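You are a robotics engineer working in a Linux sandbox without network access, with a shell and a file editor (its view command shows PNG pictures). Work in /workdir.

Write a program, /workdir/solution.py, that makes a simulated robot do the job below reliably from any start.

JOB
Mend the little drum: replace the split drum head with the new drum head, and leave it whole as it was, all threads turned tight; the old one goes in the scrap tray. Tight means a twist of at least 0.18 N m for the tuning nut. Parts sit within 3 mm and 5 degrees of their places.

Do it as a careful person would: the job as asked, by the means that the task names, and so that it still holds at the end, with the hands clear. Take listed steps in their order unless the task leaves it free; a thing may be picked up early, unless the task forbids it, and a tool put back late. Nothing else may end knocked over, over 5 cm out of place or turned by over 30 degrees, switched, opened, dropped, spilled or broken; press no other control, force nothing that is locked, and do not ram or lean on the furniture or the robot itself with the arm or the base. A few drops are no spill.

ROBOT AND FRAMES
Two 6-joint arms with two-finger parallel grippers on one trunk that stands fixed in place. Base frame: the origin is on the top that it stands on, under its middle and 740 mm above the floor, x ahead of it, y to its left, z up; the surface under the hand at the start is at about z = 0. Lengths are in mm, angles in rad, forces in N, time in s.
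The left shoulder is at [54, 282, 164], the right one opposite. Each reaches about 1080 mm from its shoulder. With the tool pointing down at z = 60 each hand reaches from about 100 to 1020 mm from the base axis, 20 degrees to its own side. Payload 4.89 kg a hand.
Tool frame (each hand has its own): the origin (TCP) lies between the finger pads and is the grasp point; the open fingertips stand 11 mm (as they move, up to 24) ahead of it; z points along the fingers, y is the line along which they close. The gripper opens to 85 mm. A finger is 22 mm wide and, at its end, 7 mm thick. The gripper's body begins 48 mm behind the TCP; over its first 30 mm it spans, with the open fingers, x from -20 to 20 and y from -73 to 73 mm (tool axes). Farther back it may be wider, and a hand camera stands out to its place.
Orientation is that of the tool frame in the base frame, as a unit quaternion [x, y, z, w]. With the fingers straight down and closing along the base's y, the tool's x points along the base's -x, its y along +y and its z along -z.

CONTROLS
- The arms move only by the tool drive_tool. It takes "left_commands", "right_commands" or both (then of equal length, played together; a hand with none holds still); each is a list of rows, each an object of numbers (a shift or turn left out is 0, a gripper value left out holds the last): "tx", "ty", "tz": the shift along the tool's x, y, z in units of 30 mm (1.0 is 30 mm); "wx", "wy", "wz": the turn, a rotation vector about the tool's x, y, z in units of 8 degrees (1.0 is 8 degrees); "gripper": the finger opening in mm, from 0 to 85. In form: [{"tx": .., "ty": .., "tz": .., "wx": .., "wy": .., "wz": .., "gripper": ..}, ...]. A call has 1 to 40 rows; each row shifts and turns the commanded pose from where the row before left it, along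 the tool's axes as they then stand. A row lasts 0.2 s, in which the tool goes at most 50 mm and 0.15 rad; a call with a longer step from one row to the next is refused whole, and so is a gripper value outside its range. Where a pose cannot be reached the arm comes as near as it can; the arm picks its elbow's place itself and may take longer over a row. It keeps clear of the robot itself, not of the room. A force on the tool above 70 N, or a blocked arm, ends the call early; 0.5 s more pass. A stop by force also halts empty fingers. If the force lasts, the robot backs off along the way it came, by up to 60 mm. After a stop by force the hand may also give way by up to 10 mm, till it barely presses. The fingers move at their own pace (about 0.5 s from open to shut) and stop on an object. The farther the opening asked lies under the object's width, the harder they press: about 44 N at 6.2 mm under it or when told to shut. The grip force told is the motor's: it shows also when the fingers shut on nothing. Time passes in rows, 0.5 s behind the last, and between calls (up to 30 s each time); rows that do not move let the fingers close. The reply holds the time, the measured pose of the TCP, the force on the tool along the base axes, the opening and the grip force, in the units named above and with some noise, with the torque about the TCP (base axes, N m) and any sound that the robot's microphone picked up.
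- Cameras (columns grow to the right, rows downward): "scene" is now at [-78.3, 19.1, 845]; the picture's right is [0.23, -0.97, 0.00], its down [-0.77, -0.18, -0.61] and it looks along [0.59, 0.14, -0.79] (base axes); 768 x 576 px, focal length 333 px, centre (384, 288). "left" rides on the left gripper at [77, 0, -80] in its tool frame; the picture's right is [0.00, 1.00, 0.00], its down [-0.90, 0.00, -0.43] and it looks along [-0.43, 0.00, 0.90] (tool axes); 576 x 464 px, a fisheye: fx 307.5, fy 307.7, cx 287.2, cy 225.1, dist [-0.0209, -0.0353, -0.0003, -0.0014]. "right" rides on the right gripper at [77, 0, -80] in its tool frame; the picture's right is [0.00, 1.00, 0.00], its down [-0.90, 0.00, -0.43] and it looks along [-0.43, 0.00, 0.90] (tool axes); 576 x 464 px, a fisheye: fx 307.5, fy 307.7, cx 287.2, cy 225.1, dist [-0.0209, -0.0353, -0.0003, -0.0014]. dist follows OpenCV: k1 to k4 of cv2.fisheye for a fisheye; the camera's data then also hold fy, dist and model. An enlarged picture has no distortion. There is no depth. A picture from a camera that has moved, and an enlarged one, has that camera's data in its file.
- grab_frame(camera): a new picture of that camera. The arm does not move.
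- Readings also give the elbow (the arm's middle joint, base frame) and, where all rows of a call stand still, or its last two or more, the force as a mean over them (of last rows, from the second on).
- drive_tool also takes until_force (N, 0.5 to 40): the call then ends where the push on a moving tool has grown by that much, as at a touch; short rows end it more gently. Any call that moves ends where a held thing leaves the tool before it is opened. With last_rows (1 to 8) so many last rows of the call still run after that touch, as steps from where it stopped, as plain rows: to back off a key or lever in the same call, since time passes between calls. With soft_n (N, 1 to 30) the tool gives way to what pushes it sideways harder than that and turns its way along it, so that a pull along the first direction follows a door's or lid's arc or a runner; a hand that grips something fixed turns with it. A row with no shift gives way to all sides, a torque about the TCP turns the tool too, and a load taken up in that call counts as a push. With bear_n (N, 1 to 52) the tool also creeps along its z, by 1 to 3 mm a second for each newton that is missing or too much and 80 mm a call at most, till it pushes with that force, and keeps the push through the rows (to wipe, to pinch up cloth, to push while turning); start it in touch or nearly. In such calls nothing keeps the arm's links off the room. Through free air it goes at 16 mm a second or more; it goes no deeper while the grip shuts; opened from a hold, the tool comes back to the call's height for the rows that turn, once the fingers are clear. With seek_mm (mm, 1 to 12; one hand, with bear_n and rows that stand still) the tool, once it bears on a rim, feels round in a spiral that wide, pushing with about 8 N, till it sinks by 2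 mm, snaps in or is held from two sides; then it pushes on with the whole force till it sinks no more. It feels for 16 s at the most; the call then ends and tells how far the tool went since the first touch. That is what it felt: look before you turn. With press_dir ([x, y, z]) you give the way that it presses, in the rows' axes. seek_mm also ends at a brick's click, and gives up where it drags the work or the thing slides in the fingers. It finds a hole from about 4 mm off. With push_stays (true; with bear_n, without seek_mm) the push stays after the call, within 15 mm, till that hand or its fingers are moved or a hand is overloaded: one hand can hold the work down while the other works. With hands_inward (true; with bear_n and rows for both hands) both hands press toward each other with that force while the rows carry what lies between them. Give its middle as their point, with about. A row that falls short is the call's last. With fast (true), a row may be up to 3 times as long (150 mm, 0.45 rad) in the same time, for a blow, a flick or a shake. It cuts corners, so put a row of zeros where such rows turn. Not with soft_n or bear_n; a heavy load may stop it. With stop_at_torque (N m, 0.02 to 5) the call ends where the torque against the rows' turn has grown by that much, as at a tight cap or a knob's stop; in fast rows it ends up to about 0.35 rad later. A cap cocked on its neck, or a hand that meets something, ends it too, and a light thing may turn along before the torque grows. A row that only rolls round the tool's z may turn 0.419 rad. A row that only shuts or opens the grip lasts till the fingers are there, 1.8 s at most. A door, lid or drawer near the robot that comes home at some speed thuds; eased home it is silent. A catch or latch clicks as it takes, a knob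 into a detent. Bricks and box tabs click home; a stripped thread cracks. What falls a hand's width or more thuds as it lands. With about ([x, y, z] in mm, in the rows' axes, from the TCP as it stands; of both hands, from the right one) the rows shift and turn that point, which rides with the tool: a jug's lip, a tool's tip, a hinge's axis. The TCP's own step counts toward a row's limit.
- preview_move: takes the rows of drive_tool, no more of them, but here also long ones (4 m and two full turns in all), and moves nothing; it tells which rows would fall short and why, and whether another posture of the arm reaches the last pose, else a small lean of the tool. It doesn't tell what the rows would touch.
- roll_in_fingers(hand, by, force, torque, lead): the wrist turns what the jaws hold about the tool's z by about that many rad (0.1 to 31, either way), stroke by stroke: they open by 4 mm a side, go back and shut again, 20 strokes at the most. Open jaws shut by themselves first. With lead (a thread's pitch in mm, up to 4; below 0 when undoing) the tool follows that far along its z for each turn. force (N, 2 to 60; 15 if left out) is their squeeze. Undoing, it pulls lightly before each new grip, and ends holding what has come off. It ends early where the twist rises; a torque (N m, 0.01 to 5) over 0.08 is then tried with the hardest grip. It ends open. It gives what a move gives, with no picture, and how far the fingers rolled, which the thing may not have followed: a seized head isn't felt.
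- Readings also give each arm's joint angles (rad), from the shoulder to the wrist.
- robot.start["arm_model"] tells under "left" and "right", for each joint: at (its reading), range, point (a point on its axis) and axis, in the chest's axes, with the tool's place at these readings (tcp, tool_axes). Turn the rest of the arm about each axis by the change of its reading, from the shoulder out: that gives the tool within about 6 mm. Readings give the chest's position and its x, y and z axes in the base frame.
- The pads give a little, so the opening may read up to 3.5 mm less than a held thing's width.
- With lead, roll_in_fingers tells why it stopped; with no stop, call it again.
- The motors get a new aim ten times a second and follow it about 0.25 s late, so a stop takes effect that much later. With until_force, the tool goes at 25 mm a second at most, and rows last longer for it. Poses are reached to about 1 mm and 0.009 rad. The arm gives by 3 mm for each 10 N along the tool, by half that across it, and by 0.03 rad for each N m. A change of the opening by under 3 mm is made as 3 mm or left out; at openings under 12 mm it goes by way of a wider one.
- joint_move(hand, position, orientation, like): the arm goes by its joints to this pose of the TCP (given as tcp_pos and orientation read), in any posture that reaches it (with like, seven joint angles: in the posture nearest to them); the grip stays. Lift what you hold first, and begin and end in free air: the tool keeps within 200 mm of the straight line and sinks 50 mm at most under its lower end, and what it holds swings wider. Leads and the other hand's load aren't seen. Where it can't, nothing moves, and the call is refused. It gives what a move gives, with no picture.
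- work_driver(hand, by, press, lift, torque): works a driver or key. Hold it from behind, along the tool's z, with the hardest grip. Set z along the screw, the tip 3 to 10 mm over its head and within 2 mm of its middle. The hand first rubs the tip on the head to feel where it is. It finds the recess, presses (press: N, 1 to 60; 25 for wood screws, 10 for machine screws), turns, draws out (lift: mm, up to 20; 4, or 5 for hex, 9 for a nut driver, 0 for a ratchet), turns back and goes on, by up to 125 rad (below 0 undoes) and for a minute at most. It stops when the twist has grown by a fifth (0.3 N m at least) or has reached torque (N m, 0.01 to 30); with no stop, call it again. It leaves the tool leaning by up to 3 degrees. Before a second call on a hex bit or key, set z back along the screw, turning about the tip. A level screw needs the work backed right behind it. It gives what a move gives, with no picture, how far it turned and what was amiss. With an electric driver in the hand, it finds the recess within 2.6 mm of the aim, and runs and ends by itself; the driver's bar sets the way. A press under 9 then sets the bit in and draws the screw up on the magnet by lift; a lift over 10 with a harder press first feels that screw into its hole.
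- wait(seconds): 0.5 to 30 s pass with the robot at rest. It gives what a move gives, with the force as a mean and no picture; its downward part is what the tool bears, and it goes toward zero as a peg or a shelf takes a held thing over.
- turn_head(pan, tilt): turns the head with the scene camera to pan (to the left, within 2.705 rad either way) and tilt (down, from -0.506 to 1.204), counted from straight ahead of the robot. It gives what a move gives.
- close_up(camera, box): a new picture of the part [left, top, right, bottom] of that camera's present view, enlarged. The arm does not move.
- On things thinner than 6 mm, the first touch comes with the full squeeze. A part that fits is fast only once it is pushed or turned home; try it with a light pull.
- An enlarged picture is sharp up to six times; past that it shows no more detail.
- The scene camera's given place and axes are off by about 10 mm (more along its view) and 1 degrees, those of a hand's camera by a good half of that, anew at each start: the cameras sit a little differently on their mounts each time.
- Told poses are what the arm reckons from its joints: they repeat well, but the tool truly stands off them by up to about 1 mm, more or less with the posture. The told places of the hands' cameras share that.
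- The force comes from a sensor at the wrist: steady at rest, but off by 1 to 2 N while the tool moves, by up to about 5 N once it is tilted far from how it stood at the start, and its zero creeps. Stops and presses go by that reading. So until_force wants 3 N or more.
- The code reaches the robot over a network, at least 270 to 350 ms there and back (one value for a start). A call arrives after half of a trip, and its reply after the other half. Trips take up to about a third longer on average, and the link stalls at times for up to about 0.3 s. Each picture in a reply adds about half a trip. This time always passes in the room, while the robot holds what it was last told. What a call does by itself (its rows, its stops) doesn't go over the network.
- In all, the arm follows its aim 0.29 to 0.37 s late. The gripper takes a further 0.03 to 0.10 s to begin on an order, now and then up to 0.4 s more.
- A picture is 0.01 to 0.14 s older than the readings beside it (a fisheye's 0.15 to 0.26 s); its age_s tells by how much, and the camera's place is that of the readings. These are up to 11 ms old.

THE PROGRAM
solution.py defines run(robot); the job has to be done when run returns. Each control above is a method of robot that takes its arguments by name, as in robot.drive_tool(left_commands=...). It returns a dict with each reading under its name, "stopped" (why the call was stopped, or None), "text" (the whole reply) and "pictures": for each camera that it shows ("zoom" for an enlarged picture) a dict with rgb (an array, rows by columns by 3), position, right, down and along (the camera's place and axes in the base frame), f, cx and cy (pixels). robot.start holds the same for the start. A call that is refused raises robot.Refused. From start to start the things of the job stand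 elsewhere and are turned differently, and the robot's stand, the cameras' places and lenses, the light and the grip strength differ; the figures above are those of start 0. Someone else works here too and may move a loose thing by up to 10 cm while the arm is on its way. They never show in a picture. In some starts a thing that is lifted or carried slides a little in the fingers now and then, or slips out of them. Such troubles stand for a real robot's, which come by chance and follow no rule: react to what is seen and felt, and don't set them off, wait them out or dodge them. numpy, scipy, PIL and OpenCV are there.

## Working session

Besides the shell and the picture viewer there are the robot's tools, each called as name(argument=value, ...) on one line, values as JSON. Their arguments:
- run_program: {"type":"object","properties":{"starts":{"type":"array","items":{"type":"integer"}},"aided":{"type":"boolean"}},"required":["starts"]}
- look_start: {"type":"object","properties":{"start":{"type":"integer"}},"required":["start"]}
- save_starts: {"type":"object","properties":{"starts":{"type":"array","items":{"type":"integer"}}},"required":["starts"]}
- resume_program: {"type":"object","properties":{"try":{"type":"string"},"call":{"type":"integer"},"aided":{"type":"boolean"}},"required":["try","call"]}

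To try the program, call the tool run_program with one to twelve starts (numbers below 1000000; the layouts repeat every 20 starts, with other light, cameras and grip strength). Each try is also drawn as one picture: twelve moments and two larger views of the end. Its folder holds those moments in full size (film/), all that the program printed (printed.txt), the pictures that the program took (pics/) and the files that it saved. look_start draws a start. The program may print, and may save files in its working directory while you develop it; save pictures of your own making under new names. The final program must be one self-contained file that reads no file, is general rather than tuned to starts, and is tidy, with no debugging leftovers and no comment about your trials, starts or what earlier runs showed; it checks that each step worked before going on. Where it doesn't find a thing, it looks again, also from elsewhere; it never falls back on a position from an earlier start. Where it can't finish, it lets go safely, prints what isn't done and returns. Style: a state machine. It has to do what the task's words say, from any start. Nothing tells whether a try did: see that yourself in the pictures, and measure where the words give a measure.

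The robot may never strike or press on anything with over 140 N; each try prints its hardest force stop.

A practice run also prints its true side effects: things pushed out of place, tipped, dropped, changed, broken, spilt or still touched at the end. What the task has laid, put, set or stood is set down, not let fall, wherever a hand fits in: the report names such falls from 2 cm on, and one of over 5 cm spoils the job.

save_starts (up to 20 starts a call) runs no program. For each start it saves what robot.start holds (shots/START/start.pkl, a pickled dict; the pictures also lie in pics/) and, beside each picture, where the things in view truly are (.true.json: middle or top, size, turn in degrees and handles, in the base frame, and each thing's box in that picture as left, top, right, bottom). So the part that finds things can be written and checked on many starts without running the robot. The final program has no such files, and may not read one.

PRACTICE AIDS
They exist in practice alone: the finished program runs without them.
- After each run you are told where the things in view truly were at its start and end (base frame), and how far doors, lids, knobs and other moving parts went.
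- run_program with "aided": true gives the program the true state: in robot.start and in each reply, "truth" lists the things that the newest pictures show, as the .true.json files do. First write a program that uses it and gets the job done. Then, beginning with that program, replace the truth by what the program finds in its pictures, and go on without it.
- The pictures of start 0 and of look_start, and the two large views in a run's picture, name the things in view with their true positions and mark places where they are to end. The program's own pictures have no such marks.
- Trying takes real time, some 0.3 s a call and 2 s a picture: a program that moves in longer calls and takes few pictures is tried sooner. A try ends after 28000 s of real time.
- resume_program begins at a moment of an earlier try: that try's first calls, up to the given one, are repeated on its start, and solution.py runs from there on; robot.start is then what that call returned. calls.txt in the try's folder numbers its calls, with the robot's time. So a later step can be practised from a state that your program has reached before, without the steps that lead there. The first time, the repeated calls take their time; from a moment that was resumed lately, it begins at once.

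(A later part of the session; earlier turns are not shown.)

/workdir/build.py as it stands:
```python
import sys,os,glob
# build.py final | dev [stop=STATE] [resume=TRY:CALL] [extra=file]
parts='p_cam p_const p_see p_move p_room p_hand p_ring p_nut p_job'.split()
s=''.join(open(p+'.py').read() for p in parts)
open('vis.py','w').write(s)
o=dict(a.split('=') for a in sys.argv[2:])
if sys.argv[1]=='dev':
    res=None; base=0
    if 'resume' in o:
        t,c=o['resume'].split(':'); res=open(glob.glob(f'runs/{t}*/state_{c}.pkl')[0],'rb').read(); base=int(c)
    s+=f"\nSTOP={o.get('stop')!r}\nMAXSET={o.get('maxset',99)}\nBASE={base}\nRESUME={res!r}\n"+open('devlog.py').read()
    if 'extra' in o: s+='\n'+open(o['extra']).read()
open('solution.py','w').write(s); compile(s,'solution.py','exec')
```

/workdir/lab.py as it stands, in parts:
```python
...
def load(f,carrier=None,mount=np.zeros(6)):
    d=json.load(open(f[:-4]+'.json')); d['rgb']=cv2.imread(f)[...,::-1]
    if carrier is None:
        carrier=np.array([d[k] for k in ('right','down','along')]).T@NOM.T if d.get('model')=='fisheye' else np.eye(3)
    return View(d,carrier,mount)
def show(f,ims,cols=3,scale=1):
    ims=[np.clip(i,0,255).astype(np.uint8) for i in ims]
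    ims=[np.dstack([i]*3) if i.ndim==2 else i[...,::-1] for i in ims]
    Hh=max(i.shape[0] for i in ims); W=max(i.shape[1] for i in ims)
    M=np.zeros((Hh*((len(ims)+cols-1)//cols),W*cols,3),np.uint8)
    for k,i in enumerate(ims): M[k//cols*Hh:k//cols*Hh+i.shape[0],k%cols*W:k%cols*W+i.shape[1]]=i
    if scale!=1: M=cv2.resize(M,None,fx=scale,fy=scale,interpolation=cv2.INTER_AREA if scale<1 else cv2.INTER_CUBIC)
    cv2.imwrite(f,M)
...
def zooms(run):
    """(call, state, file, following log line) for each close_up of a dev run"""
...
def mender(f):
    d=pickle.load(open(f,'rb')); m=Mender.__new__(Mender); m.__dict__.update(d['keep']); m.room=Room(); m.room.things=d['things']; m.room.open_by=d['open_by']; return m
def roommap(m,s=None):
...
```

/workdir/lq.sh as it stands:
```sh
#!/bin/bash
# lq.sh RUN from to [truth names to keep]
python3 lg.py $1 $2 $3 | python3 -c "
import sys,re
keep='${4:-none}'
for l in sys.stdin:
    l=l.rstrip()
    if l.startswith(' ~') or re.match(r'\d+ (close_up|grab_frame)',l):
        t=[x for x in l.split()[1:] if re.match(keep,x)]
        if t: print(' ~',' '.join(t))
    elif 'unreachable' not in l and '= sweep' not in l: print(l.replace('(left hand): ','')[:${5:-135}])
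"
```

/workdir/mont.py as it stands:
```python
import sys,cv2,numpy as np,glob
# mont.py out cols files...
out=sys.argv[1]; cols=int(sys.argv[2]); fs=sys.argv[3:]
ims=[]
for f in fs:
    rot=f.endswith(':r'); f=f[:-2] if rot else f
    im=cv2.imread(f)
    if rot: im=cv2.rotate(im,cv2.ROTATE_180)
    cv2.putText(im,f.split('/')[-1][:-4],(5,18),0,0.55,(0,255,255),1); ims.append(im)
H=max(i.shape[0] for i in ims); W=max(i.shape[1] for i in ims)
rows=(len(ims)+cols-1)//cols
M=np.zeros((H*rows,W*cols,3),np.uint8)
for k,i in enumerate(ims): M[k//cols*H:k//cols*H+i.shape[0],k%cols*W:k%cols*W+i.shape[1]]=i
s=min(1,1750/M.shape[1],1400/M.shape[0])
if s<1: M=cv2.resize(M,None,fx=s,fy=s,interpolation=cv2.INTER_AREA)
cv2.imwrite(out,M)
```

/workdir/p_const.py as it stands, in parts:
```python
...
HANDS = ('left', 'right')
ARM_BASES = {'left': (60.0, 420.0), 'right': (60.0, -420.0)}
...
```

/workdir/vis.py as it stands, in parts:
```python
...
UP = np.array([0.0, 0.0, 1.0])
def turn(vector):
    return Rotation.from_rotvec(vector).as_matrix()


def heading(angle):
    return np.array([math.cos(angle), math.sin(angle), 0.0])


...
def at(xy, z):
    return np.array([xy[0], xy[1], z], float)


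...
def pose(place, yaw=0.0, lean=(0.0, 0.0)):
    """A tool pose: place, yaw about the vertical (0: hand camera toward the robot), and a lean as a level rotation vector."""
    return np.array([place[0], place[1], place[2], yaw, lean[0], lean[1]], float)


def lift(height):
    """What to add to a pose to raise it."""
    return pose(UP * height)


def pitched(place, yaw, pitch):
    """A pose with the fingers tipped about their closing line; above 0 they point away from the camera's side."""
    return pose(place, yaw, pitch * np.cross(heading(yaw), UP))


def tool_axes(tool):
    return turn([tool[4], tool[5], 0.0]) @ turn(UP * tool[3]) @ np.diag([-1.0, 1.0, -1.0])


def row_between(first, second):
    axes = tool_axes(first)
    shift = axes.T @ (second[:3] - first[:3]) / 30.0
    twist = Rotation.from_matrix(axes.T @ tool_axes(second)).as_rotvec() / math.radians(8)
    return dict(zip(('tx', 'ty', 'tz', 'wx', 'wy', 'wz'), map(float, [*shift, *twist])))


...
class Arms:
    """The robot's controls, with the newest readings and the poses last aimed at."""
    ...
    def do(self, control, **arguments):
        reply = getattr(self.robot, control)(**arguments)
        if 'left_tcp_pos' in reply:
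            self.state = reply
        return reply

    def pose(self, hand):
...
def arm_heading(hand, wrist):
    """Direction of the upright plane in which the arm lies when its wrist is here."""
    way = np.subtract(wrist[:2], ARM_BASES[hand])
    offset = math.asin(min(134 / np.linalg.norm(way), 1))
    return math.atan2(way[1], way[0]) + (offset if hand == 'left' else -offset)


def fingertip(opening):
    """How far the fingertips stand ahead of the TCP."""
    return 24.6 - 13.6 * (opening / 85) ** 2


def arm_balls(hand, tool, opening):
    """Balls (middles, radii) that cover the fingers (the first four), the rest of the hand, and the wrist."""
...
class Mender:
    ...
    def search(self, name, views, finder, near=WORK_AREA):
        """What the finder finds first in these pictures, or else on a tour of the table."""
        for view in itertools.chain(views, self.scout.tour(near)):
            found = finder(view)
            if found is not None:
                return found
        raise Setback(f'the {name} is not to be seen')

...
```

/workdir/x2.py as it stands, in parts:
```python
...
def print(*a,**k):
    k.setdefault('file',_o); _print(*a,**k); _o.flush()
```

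```bash
cd /workdir && grep -h -E '^241 ' runs/023_start3/log.txt | cut -c230-400; ./lq.sh 023_start3 256 294 newdrum 110 | grep -v tend | awk 'NR%2==0' | head -32; echo; ./lq.sh 023_start3 358 380 tuningn 150
```

```text
 was blocked (arm near the other arm); the commanded pose is now the meas 
263 carry>take c 309.2 448.9 79.4 dz-0.4 d210.3 sq 1 1 side -1 -0 up 0.0 2.5 Mo -0.40 Ms -0.13 0.08
265 take>settle c 310.6 449.6 80.7 dz-0.4 d211.1 sq 0 1 side -1 -0 up 0.1 2.0 Mo -0.35 Ms -0.06 0.10
267 take>settle c 310.0 449.2 45.8 dz-0.8 d210.8 sq 1 1 side -1 -0 up 0.0 3.0 Mo -0.37 Ms -0.20 0.09
268 carry>take c 311.2 449.7 46.2 dz0.3 d195.4 sq 8 9 side -1 -1 up 3.1 4.9 Mo -0.37 Ms -0.09 0.12
 ~ newdrum[306,449,41]y169t0
 ~ newdrum[306,448,48]y169t0
 ~ newdrum[306,448,60]y169t1
 ~ newdrum[307,449,156]y169t0
 ~ newdrum[306,448,157]y169t1
275 convey>shift c 315.0 304.9 166.3 dz1.3 d194.5 sq 11 12 side -1 -1 up 0.5 2.2 Mo -0.37 Ms 0.05 -0.05
 ~ newdrum[315,159,158]y-170t0
 ~ newdrum[316,159,157]y-169t0
279 lower>shift c 320.1 161.3 130.6 dz1.1 d194.3 sq 12 12 side 0 -1 up -0.5 2.5 Mo -0.36 Ms -0.04 -0.04
281 lower>shift c 319.3 161.1 127.6 dz1.6 d194.8 sq 10 10 side -0 -1 up -0.1 2.8 Mo -0.45 Ms -0.02 -0.04
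282 lower>shift c 319.3 160.8 124.7 dz2.1 d194.5 sq 11 11 side 0 -1 up -0.2 2.4 Mo -0.36 Ms 0.01 -0.02
283 lower>shift c 319.4 161.0 121.8 dz1.4 d194.5 sq 10 10 side 0 -1 up -0.3 2.6 Mo -0.36 Ms -0.04 -0.03
284 lower>shift c 319.7 160.9 119.2 dz1.5 d194.4 sq 12 11 side -0 -2 up 0.0 2.3 Mo -0.45 Ms -0.06 -0.04
285 lower>shift c 319.5 161.0 115.9 dz2.3 d194.6 sq 12 12 side -1 -1 up -0.1 2.6 Mo -0.48 Ms -0.01 0.04
286 lower>shift c 319.4 161.1 113.1 dz1.6 d194.6 sq 11 12 side -0 -1 up 0.1 2.7 Mo -0.39 Ms 0.01 0.01
287 lower>shift c 319.2 161.0 109.8 dz1.2 d194.4 sq 10 10 side -0 -1 up 0.2 2.1 Mo -0.42 Ms 0.00 -0.01
288 lower>shift c 319.1 161.1 107.0 dz0.9 d194.6 sq 12 11 side 0 -2 up 0.2 2.5 Mo -0.44 Ms -0.07 -0.01
289 lower>shift c 319.4 160.8 104.5 dz0.5 d194.3 sq 12 11 side -0 -1 up -0.1 3.8 Mo -0.40 Ms -0.04 -0.02
 ~ newdrum[315,159,95]y-169t0
292 carry>release c 318.6 160.5 129.7 dz-0.3 d202.8 sq 1 1 side -1 -0 up 0.4 2.3 Mo -0.41 Ms -0.15 0.02
294 carry>rest c 340.6 -156.0 287.4 dz-144.5 d826.0 sq 0 1 side -1 -0 up -0.1 0.2 Mo -0.16 Ms -0.09 0.12

358 carry>rest c 391.2 -154.8 286.8 dz-143.8 d812.4 sq -1 1 side -0 -1 up 0.7 -0.1 Mo -0.12 Ms 0.05 0.14
##### nuts_on 358
360 hover>travel l 556.0 520.2 217.8 0.00 F -0.5 0.0 1.0 M -0.06 -0.08 0.01 w 85.1
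363 hover>travel l 529.3 519.6 109.2 -0.00 F 0.1 -0.5 0.8 M 0.03 0.02 0.01 w 85.1
 = find_loose_nut [([519.42, 520.51, 0. ]), ([0., 0., 1.])]
 ~ tuningn[464,546,12]y147t75
366 come_down>travel l 519.6 520.8 66.3 -0.00 F 0.3 -0.1 0.0 M -0.03 0.03 0.02 w 46.4
 ~ tuningn[427,560,12]y-31t90
367 come_down>settle l 519.6 520.6 66.4 0.01 F -0.3 0.4 0.3 M -0.10 -0.04 0.01 w 46.4
368 pick>come_down l 519.4 520.4 42.7 -0.00 F -0.2 -0.5 0.3 M 0.01 -0.02 0.01 w 46.4
369 pick>grip l 519.4 520.4 42.7 -0.00 F -0.3 -0.5 0.6 M 0.02 -0.03 0.02 w 19.4
!!!!! setback the fingers closed on no nut
370 leave>grip l 519.4 520.4 42.7 -0.00 F -0.1 -0.5 0.4 M 0.02 -0.02 0.02 w 46.4
371 let_go>leave l 519.4 520.4 87.9 -0.00 F -0.4 -0.4 0.4 M 0.00 -0.05 -0.01 w 46.4
372 let_go>rest c 410.2 -113.8 360.6 dz1.8 d891.3 sq 0 1 side -0 -1 up 0.6 -0.3 Mo -0.11 Ms -0.09 0.08
##### nuts_on 372
374 hover>travel l 556.8 520.7 215.8 0.00 F -0.7 -0.2 0.6 M -0.01 -0.11 0.01 w 85.1
377 hover>travel l 432.4 555.0 108.6 -0.00 F 0.3 -0.1 0.6 M -0.02 0.05 0.01 w 85.1
 = find_loose_nut [([432.82, 572.9 , 12.8 ]), ([-0.5 , -0.87, 0. ])]
!!!!! setback the left hand has no way to where it is needed
```

```bash
cd /workdir && ./lq.sh 023_start0 146 180 tuningn 150 | cut -c1-150
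```

```text
146 unscrew>regrip l 360.2 -50.1 146.3 -3.12 F -0.1 -0.1 0.5 M 0.01 0.00 0.03 w 35.2
 ~ tuningn[360,-50,119]y-66t0
147 unscrew l 360.0 -50.3 147.2 1.60 F 0.9 -2.5 0.2 M -0.07 -0.01 0.03 w 24.1
148 unscrew>regrip l 359.5 -49.4 147.4 -3.11 F -0.1 0.1 0.3 M -0.02 -0.01 0.02 w 35.2
 ~ tuningn[360,-50,120]y-156t0
149 unscrew l 360.6 -50.9 148.2 1.60 F 0.7 -2.6 0.2 M -0.10 0.01 0.01 w 24.1
 ~ tuningn[360,-50,128]y-156t0
150 unscrew>pulls_off l 360.3 -50.5 157.1 1.59 F -0.3 -0.6 0.4 M 0.04 -0.04 0.03 w 24.1 ST 6 the force on the tool changed
 ~ tuningn[579,619,14]y67t0 tuningn[361,-51,119]y-156t0
151 unscrew>pulls_off l 360.7 -51.1 147.7 1.60 F -1.8 -4.0 0.3 M 0.08 -0.01 0.04 w 24.1
152 unscrew>regrip l 360.6 -50.8 147.9 -3.12 F -0.5 -0.3 0.2 M 0.04 -0.05 0.03 w 35.2
 ~ tuningn[340,660,14]y68t0 tuningn[385,-34,119]y-175t0
153 unscrew l 359.7 -51.6 149.6 1.40 F -1.0 -1.5 0.6 M -0.02 -0.03 0.01 w 19.2 ST 16 the held thing left the tool;
!!!!! setback the hand was stopped at the nut: stopped in row 16 the held thing left the tool; the commanded pose is now the measured one
 ~ tuningn[390,-34,119]y-164t0
154 leave>grip l 359.4 -52.1 149.5 1.40 F -1.4 -2.2 0.5 M -0.06 0.01 -0.01 w 46.0
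 ~ tuningn[390,-34,119]y-165t0
155 let_go>leave l 359.6 -51.6 194.9 1.40 F -0.3 0.3 -0.3 M -0.03 -0.03 0.02 w 46.0
 ~ tuningn[579,619,14]y67t0
156 let_go>rest c 410.0 -115.0 360.4 dz0.5 d888.5 sq -1 0 side -0 0 up 0.6 0.3 Mo -0.02 Ms 0.09 0.03
##### nuts_off 156
158 hover>travel l 422.8 52.5 318.5 -0.00 F -0.4 0.3 0.4 M -0.04 -0.05 0.03 w 85.2
161 hover>travel l 435.4 71.0 319.5 0.00 F -0.1 -0.2 0.6 M 0.04 -0.03 0.02 w 85.2
 = locate [([398.57, 71.49, 116.03]), 0.0, '']
 = see_hoop_on_drum [(0.03), {0: ([493.02, 117.36, 127. ]), 1: ([311.43, 130.08, 127. ]), 2: ([391.1, -36.3, 127. ])}, {2: ([391.1, -36.3, 127. ])}]
164 come_down>travel l 392.2 -36.6 165.7 -3.06 F -0.2 0.0 1.0 M 0.00 -0.02 0.04 w 40.0
165 come_down>settle l 391.2 -36.8 165.6 -3.06 F -0.2 -0.3 0.1 M 0.05 -0.03 0.04 w 40.0
166 come_down>settle l 390.7 -35.7 165.6 -3.07 F -0.1 -0.6 0.5 M 0.08 -0.01 0.03 w 40.0
167 unscrew>come_down l 391.9 -36.6 141.2 -3.06 F -0.4 -0.1 1.0 M 0.02 -0.04 0.04 w 40.0
 ~ tuningn[390,-36,119]y-164t0
168 unscrew>grip l 392.0 -35.9 141.5 -3.06 F 3.0 0.9 0.6 M 0.04 -0.01 0.01 w 25.2
 ~ tuningn[340,660,14]y68t0 tuningn[391,-36,119]y118t1
169 unscrew l 391.1 -36.7 142.0 1.66 F -1.6 -0.7 0.7 M 0.02 0.00 0.03 w 24.1
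 ~ tuningn[391,-36,119]y117t0
170 unscrew>regrip l 390.9 -35.8 142.0 -3.07 F 0.2 0.0 0.5 M 0.01 0.05 0.03 w 35.2
 ~ tuningn[391,-36,119]y27t1
171 unscrew l 390.7 -36.7 142.7 1.66 F -1.1 -0.8 0.5 M 0.01 0.07 0.03 w 24.1
 ~ tuningn[391,-36,119]y27t0
172 unscrew>regrip l 391.1 -36.7 143.1 -3.06 F 0.0 -0.1 0.5 M 0.02 0.01 0.03 w 35.2
 ~ tuningn[391,-36,119]y-62t0
173 unscrew l 391.2 -36.5 143.6 1.66 F -2.9 -1.2 0.6 M 0.02 0.10 0.04 w 24.1
174 unscrew>regrip l 391.4 -36.5 143.9 -3.07 F 0.0 0.1 0.4 M 0.00 0.00 0.03 w 35.2
 ~ tuningn[391,-36,120]y-152t0
175 unscrew l 391.2 -36.2 144.8 1.66 F -0.5 -0.1 0.2 M 0.03 -0.06 0.03 w 24.1
 ~ tuningn[391,-36,119]y-152t0
176 unscrew>regrip l 391.0 -36.5 145.1 -3.06 F -0.3 -0.3 0.2 M 0.05 -0.04 0.02 w 35.2
 ~ tuningn[579,619,14]y67t0 tuningn[391,-36,120]y118t0
177 unscrew l 391.1 -36.5 144.5 1.65 F -0.3 -0.7 0.6 M 0.05 -0.02 0.02 w 24.1
 ~ tuningn[391,-36,119]y118t0
178 unscrew>regrip l 391.4 -35.9 144.6 -3.07 F -0.3 -0.2 0.4 M 0.03 -0.04 0.02 w 35.2
 ~ tuningn[340,660,14]y68t0 tuningn[391,-36,120]y28t0
179 unscrew l 390.9 -36.4 146.3 1.66 F -0.3 -0.1 0.7 M -0.02 -0.05 0.02 w 24.1
 ~ tuningn[391,-36,119]y28t0
180 unscrew>regrip l 390.8 -36.5 146.6 -3.07 F -0.4 -0.2 -0.2 M 0.04 -0.04 0.02 w 35.2
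 ~ tuningn[391,-36,120]y-62t0
```

```bash
cd /workdir && cp runs/023_start19/state_232.pkl runs/023_start19/state_253.pkl && cat > x3.py <<'E'
def run(robot):
    A=Arms(robot)
    for k in range(14):
        A.aims={h:A.pose(h) for h in HANDS}
        r=A.do('drive_tool',**{h+'_commands':[row_between(A.pose(h),A.pose(h)+lift(8))] for h in HANDS})
        if k in (0,13):
            A.do('grab_frame',camera='left'); A.do('grab_frame',camera='right')
    for k in range(6): A.do('wait',seconds=3)
E
python3 build.py dev resume=023_start19:253 extra=x3.py
```

```text
(no output)
```

resume_program(try="023_start19", call=253, aided=true)

```text
start 19: the program ran to its end; ended at 590 s after 24 calls; force stops 0; side effects: none; picture: runs/024_start19/film.png
truly, at the start (base frame, mm): drum shell middle [242.0, 138.0, 58.0], turned -72.0 degrees; new drum head middle [259.0, 397.0, 37.0], turned 159.0 degrees; drum hoop middle [243.0, 138.0, 106.0], turned -72.0 degrees; tuning nut middle [330.0, 167.0, 113.0], turned -72.0 degrees; tuning nut middle [152.0, 204.0, 113.0], turned -72.0 degrees; tuning nut middle [209.0, 31.0, 113.0], turned -72.0 degrees; split drum head middle [230.0, 134.0, 95.0], turned -72.0 degrees; scrap top [350.0, -130.0, 4.0], turned -90.0 degrees; drum leaflet middle [629.0, 105.0, 133.0], turned -95.0 degrees; scrap tray middle [350.0, -130.0, 15.0], turned -90.0 degrees; stock box middle [710.0, 550.0, 28.0], turned -89.0 degrees
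truly, at the end (base frame, mm): drum shell middle [241.0, 140.0, 58.0], turned -69.0 degrees; new drum head middle [246.0, 465.0, 31.0], turned -150.0 degrees; drum hoop middle [482.0, 421.0, 10.0], turned -111.0 degrees; tuning nut middle [339.0, 640.0, 14.0], turned 68.0 degrees; tuning nut middle [441.0, 220.0, 14.0], turned 68.0 degrees; tuning nut middle [520.0, 660.0, 14.0], turned 22.0 degrees; round block middle [259.0, 396.0, 21.0], turned 159.0 degrees; drum leaflet middle [629.0, 105.0, 133.0], turned -95.0 degrees
```

```bash
cd /workdir; ./lq.sh 024_start19 236 290 newdrum 110; ls runs/024_start19/pics | tail; python3 mont.py v/a.png 2 $(ls runs/024_start19/pics/*.png | tail -2)
```

```text
254 n=1 c 265.1 398.5 77.3 dz1.7 d193.1 sq 9 10 side -0 -0 up -0.3 -0.7 Mo -0.02 Ms 0.20 0.00
 ~ newdrum[260,397,77]y159t0
257 n=1 c 265.4 398.4 85.7 dz2.1 d193.2 sq 9 9 side -0 -0 up -0.5 -1.1 Mo 0.02 Ms 0.13 -0.06
 ~ newdrum[260,397,85]y159t1
258 n=1 c 266.0 398.6 93.3 dz2.1 d193.2 sq 10 8 side 1 -0 up -0.7 -1.2 Mo -0.12 Ms 0.18 -0.08
 ~ newdrum[260,397,93]y159t7
259 n=1 c 265.8 398.6 101.7 dz1.7 d192.9 sq 7 7 side -0 0 up -1.2 -1.4 Mo -0.09 Ms 0.19 -0.07
 ~ newdrum[260,397,100]y159t13
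260 n=1 c 265.8 398.5 109.3 dz1.8 d193.0 sq 7 7 side -0 -0 up -0.2 -1.2 Mo -0.15 Ms 0.17 -0.08
 ~ newdrum[259,397,108]y158t19
261 n=1 c 265.9 398.5 117.2 dz2.1 d193.1 sq 6 6 side -0 0 up -0.4 -1.1 Mo -0.13 Ms 0.20 -0.06
 ~ newdrum[259,397,116]y157t24
262 n=1 c 265.6 398.6 125.7 dz1.3 d192.8 sq 8 8 side 0 -0 up -0.6 -1.1 Mo -0.05 Ms 0.18 -0.11
 ~ newdrum[259,397,122]y156t29
263 n=1 c 265.9 398.2 133.4 dz1.1 d192.8 sq 6 7 side -1 -0 up 0.2 -1.3 Mo -0.12 Ms 0.19 -0.07
 ~ newdrum[259,397,129]y155t34
264 n=1 c 265.5 398.4 141.2 dz1.0 d192.4 sq 7 7 side -1 0 up -0.4 -0.7 Mo -0.00 Ms 0.15 -0.10
 ~ newdrum[259,397,137]y153t39
265 n=1 c 266.0 398.8 149.7 dz0.6 d192.4 sq 5 6 side -1 0 up -0.7 -0.5 Mo -0.07 Ms 0.15 0.01
 ~ newdrum[259,397,143]y152t43
266 n=1 c 265.8 398.9 157.2 dz0.9 d192.3 sq 6 5 side -1 0 up -0.3 -0.8 Mo -0.05 Ms 0.09 -0.07
 ~ newdrum[252,397,127]y130t72
267 n=1 c 265.2 398.5 166.1 dz0.1 d189.9 sq -1 -0 side -1 -0 up 0.2 -0.8 Mo -0.07 Ms 0.08 -0.02
 ~ newdrum[246,465,31]y-149t16
268 n=1 c 265.1 398.4 173.8 dz0.3 d189.2 sq -0 -0 side -1 1 up -0.1 -0.8 Mo 0.03 Ms 0.04 -0.01
 ~ newdrum[246,465,31]y-150t16
269 n=1 c 265.2 398.4 182.2 dz0.4 d189.5 sq -0 -0 side -1 -0 up 0.2 -0.6 Mo -0.05 Ms 0.03 0.01
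272 n=0 l 246.2 491.2 182.3 -1.37 F -1.1 -0.7 0.1 M 0.10 -0.15 -0.01 w 20.4
273 n=0 l 246.2 491.2 182.3 -1.37 F -0.9 -0.1 0.2 M 0.02 -0.14 0.02 w 20.4
274 n=0 l 246.2 491.2 182.3 -1.37 F -1.0 -0.1 0.1 M 0.02 -0.14 0.02 w 20.4
275 n=0 l 246.2 491.2 182.3 -1.37 F -0.8 -0.1 0.0 M 0.02 -0.11 0.02 w 20.4
276 n=0 l 246.2 491.2 182.3 -1.37 F -0.1 0.3 0.2 M -0.02 -0.04 0.03 w 20.4
277 n=0 l 246.2 491.2 182.3 -1.37 F -0.7 -0.3 0.1 M 0.05 -0.11 0.00 w 20.4
300_left.json
300_left.png
301_right.json
301_right.png
316_left.json
316_left.png
317_right.json
317_right.png
```

```bash
cd /workdir; ls runs/024_start19/film; python3 mont.py v/a.png 2 runs/024_start19/pics/300_left.png runs/024_start19/pics/301_right.png; python3 - <<'E'
import pickle,numpy as np
np.set_printoptions(suppress=True,precision=2)
s=pickle.load(open('/workdir/shots/19/start.pkl','rb'))
for j in s['arm_model']['left']['joints'] if 'joints' in s['arm_model']['left'] else s['arm_model']['left'].items(): print(j)
E
```

```text
00_0s.png
01_23s.png
02_53s.png
03_82s.png
04_113s.png
05_147s.png
06_198s.png
07_248s.png
08_310s.png
09_383s.png
10_499s.png
11_590s.png
('at', [-0.64804, -0.35971, 0.00017, 1.91096, 1.5516, 1.5708, -0.65066])
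('range', [[-2.96706, 2.96706], [-1.65806, 1.95477], [0.0, 0.0], [0.03491, 2.86234], [-1.15192, 4.76475], [-2.96706, 2.96706], [-3.05433, 3.05433]])
('point', [[60.0, 420.0, 0.0], [143.3, 310.0, 0.0], [143.3, 310.0, 0.0], [-55.1, 324.1, 397.8], [257.4, 560.7, 405.5], [334.1, 459.5, 405.5], [413.8, 519.8, 305.6]])
('axis', [[0.0, 0.0, -1.0], [-0.6037, 0.7972, 0.0], [0.0, 0.0, 0.0], [-0.6037, 0.7972, 0.0], [0.6037, -0.7972, 0.0], [0.7972, 0.6037, 0.0004], [-0.0003, -0.0003, 1.0]])
('slides', [False, False, False, False, False, False, False])
('tcp', [413.9, 519.9, 163.5])
('tool_axes', [[-1.0, 0.0025, -0.0003], [0.0025, 1.0, 0.0003], [0.0003, 0.0003, -1.0]])
```

View /workdir/v/a.png

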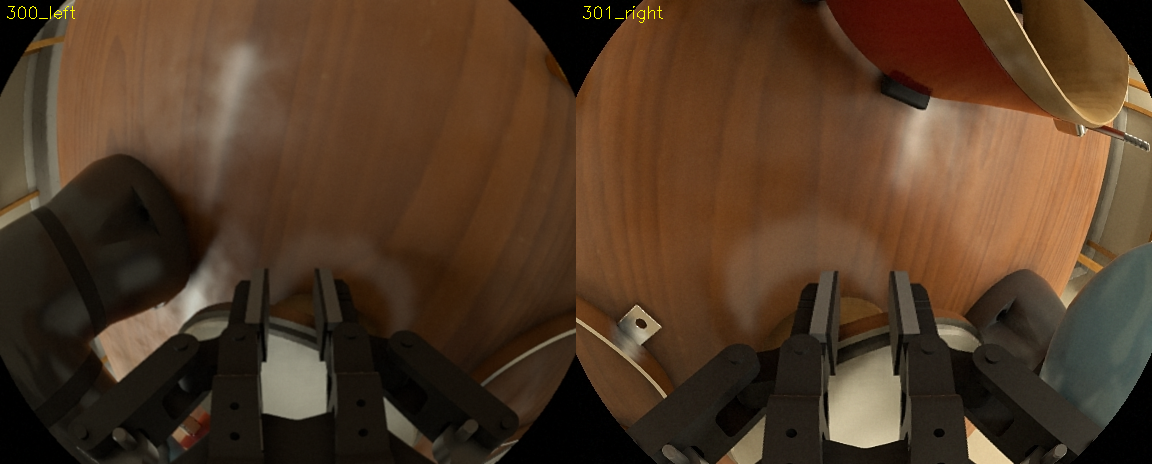

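```bash
cd /workdir && python3 - <<'E'
from lab import *
import re
def gap(c,lt,lean,out):
    wrist=lt+turn(out*lean)@UP*242
    a=arm_heading('left',wrist); lat=np.array([math.sin(a),-math.cos(a)])
    rel=c[:2]-ARM_BASES['left']; return rel@lat, rel@heading(a)[:2]
for f in sorted(glob.glob('runs/0[12]*/log.txt')):
    st=None; lean=0; rows=[]; t=None
    for l in open(f):
        if l.startswith('#####'): st=l.split()[1]
        if '= plan' in l: lean=float(re.search(r'plan \[(-?[\d.]+)',l).group(1))
        m=re.search(r'newdrum\[(\d+),(-?\d+),(\d+)\]y-?\d+t(\d+)',l)
        if m: t=np.array(m.groups(),float)
        if st=='new_head_on' and 'take>shift' in l and t is not None and t[2]>120:
            hs=re.findall(r'[lr] \[([^\]]*)\] F',l); P=[np.array(h.split(),float) for h in hs]
            out=at(P[0]-P[1],0); out/=np.linalg.norm(out)
            al,pe=gap(t,P[0][:3],lean,out); print(f.split('/')[1],'lean',lean,'head',t,'along %.0f perp %.0f'%(al,pe)); break
E
```

```text
020_start11 lean 0.0 head [323. 337. 157.   1.] along 205 perp 185
020_start7 lean 0.0 head [432. 346. 157.   0.] along 220 perp 309
023_start0 lean 0.42 head [252. 325. 152.  31.] along 158 perp 145
023_start19 lean 0.42 head [258. 397. 155.  53.] along 156 perp 124
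023_start2 lean 0.0 head [384. 277. 156.   0.] along 224 perp 274
023_start3 lean 0.42 head [307. 449. 156.   0.] along 156 perp 193
023_start5 lean 0.0 head [375. 399. 157.   0.] along 209 perp 236
023_start8 lean 0.42 head [304. 391. 156.   1.] along 158 perp 188
```

```bash
cd /workdir && python3 - <<'E'
from lab import *
np.set_printoptions(suppress=True,precision=1,linewidth=200)
m=mender('runs/023_start3/state_372.pkl'); print(m.loose,m.stray,m.room.things.keys())
end,axis=np.array([432.82,572.9,12.8]),np.array([-.5,-.87,0])
pitch=math.radians(33); yaw=math.atan2(-axis[1],-axis[0])
tips=end+axis*23+tool_axes(pitched(end,yaw,pitch))[:,2]*6
tool=pitched(tips,yaw,pitch); tool=tool-pose(tool_axes(tool)[:,2]*fingertip(25)); print(tool)
mid,r=arm_balls('left',tool,46)
print(np.c_[mid,m.room.gap(mid)-r,mid[:,2]-r])
show('v/a.png',[roommap(m,3),cv2.resize(cv2.imread(zooms('023_start3')[-1][2])[...,::-1],(334,334))],2)
E
```

```text
[array([480., 600.]), array([400., 660.])] [519.4 520.5] dict_keys(['robot', 'drum', 'new head', 'tray', 'nuts'])
[416.6 544.7  27.4   1.    0.5  -0.3]
[[395.9 562.8  19.   64.9   7. ]
 [442.7 535.9  19.   47.1   7. ]
 [382.4 555.5  39.2  64.1  23.2]
 [443.1 520.6  39.2  57.2  23.2]
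 [361.9 545.9  67.7  45.7  47.7]
 [445.2 498.1  67.7  79.6  47.7]
 [396.2 509.2  90.3  36.5  52.3]
 [385.4 490.4 123.9  41.6  75.9]
 [371.8 466.7 165.8  76.  117.8]
 [356.1 439.4  58.3 -12.7  30.3]
 [404.3 523.3 142.5 103.  122.5]
 [350.9 430.4 230.4 121.4 164.4]
 [274.9 387.5 181.6  60.3 119.6]
 [212.5 498.  181.6  14.3 119.6]]
```

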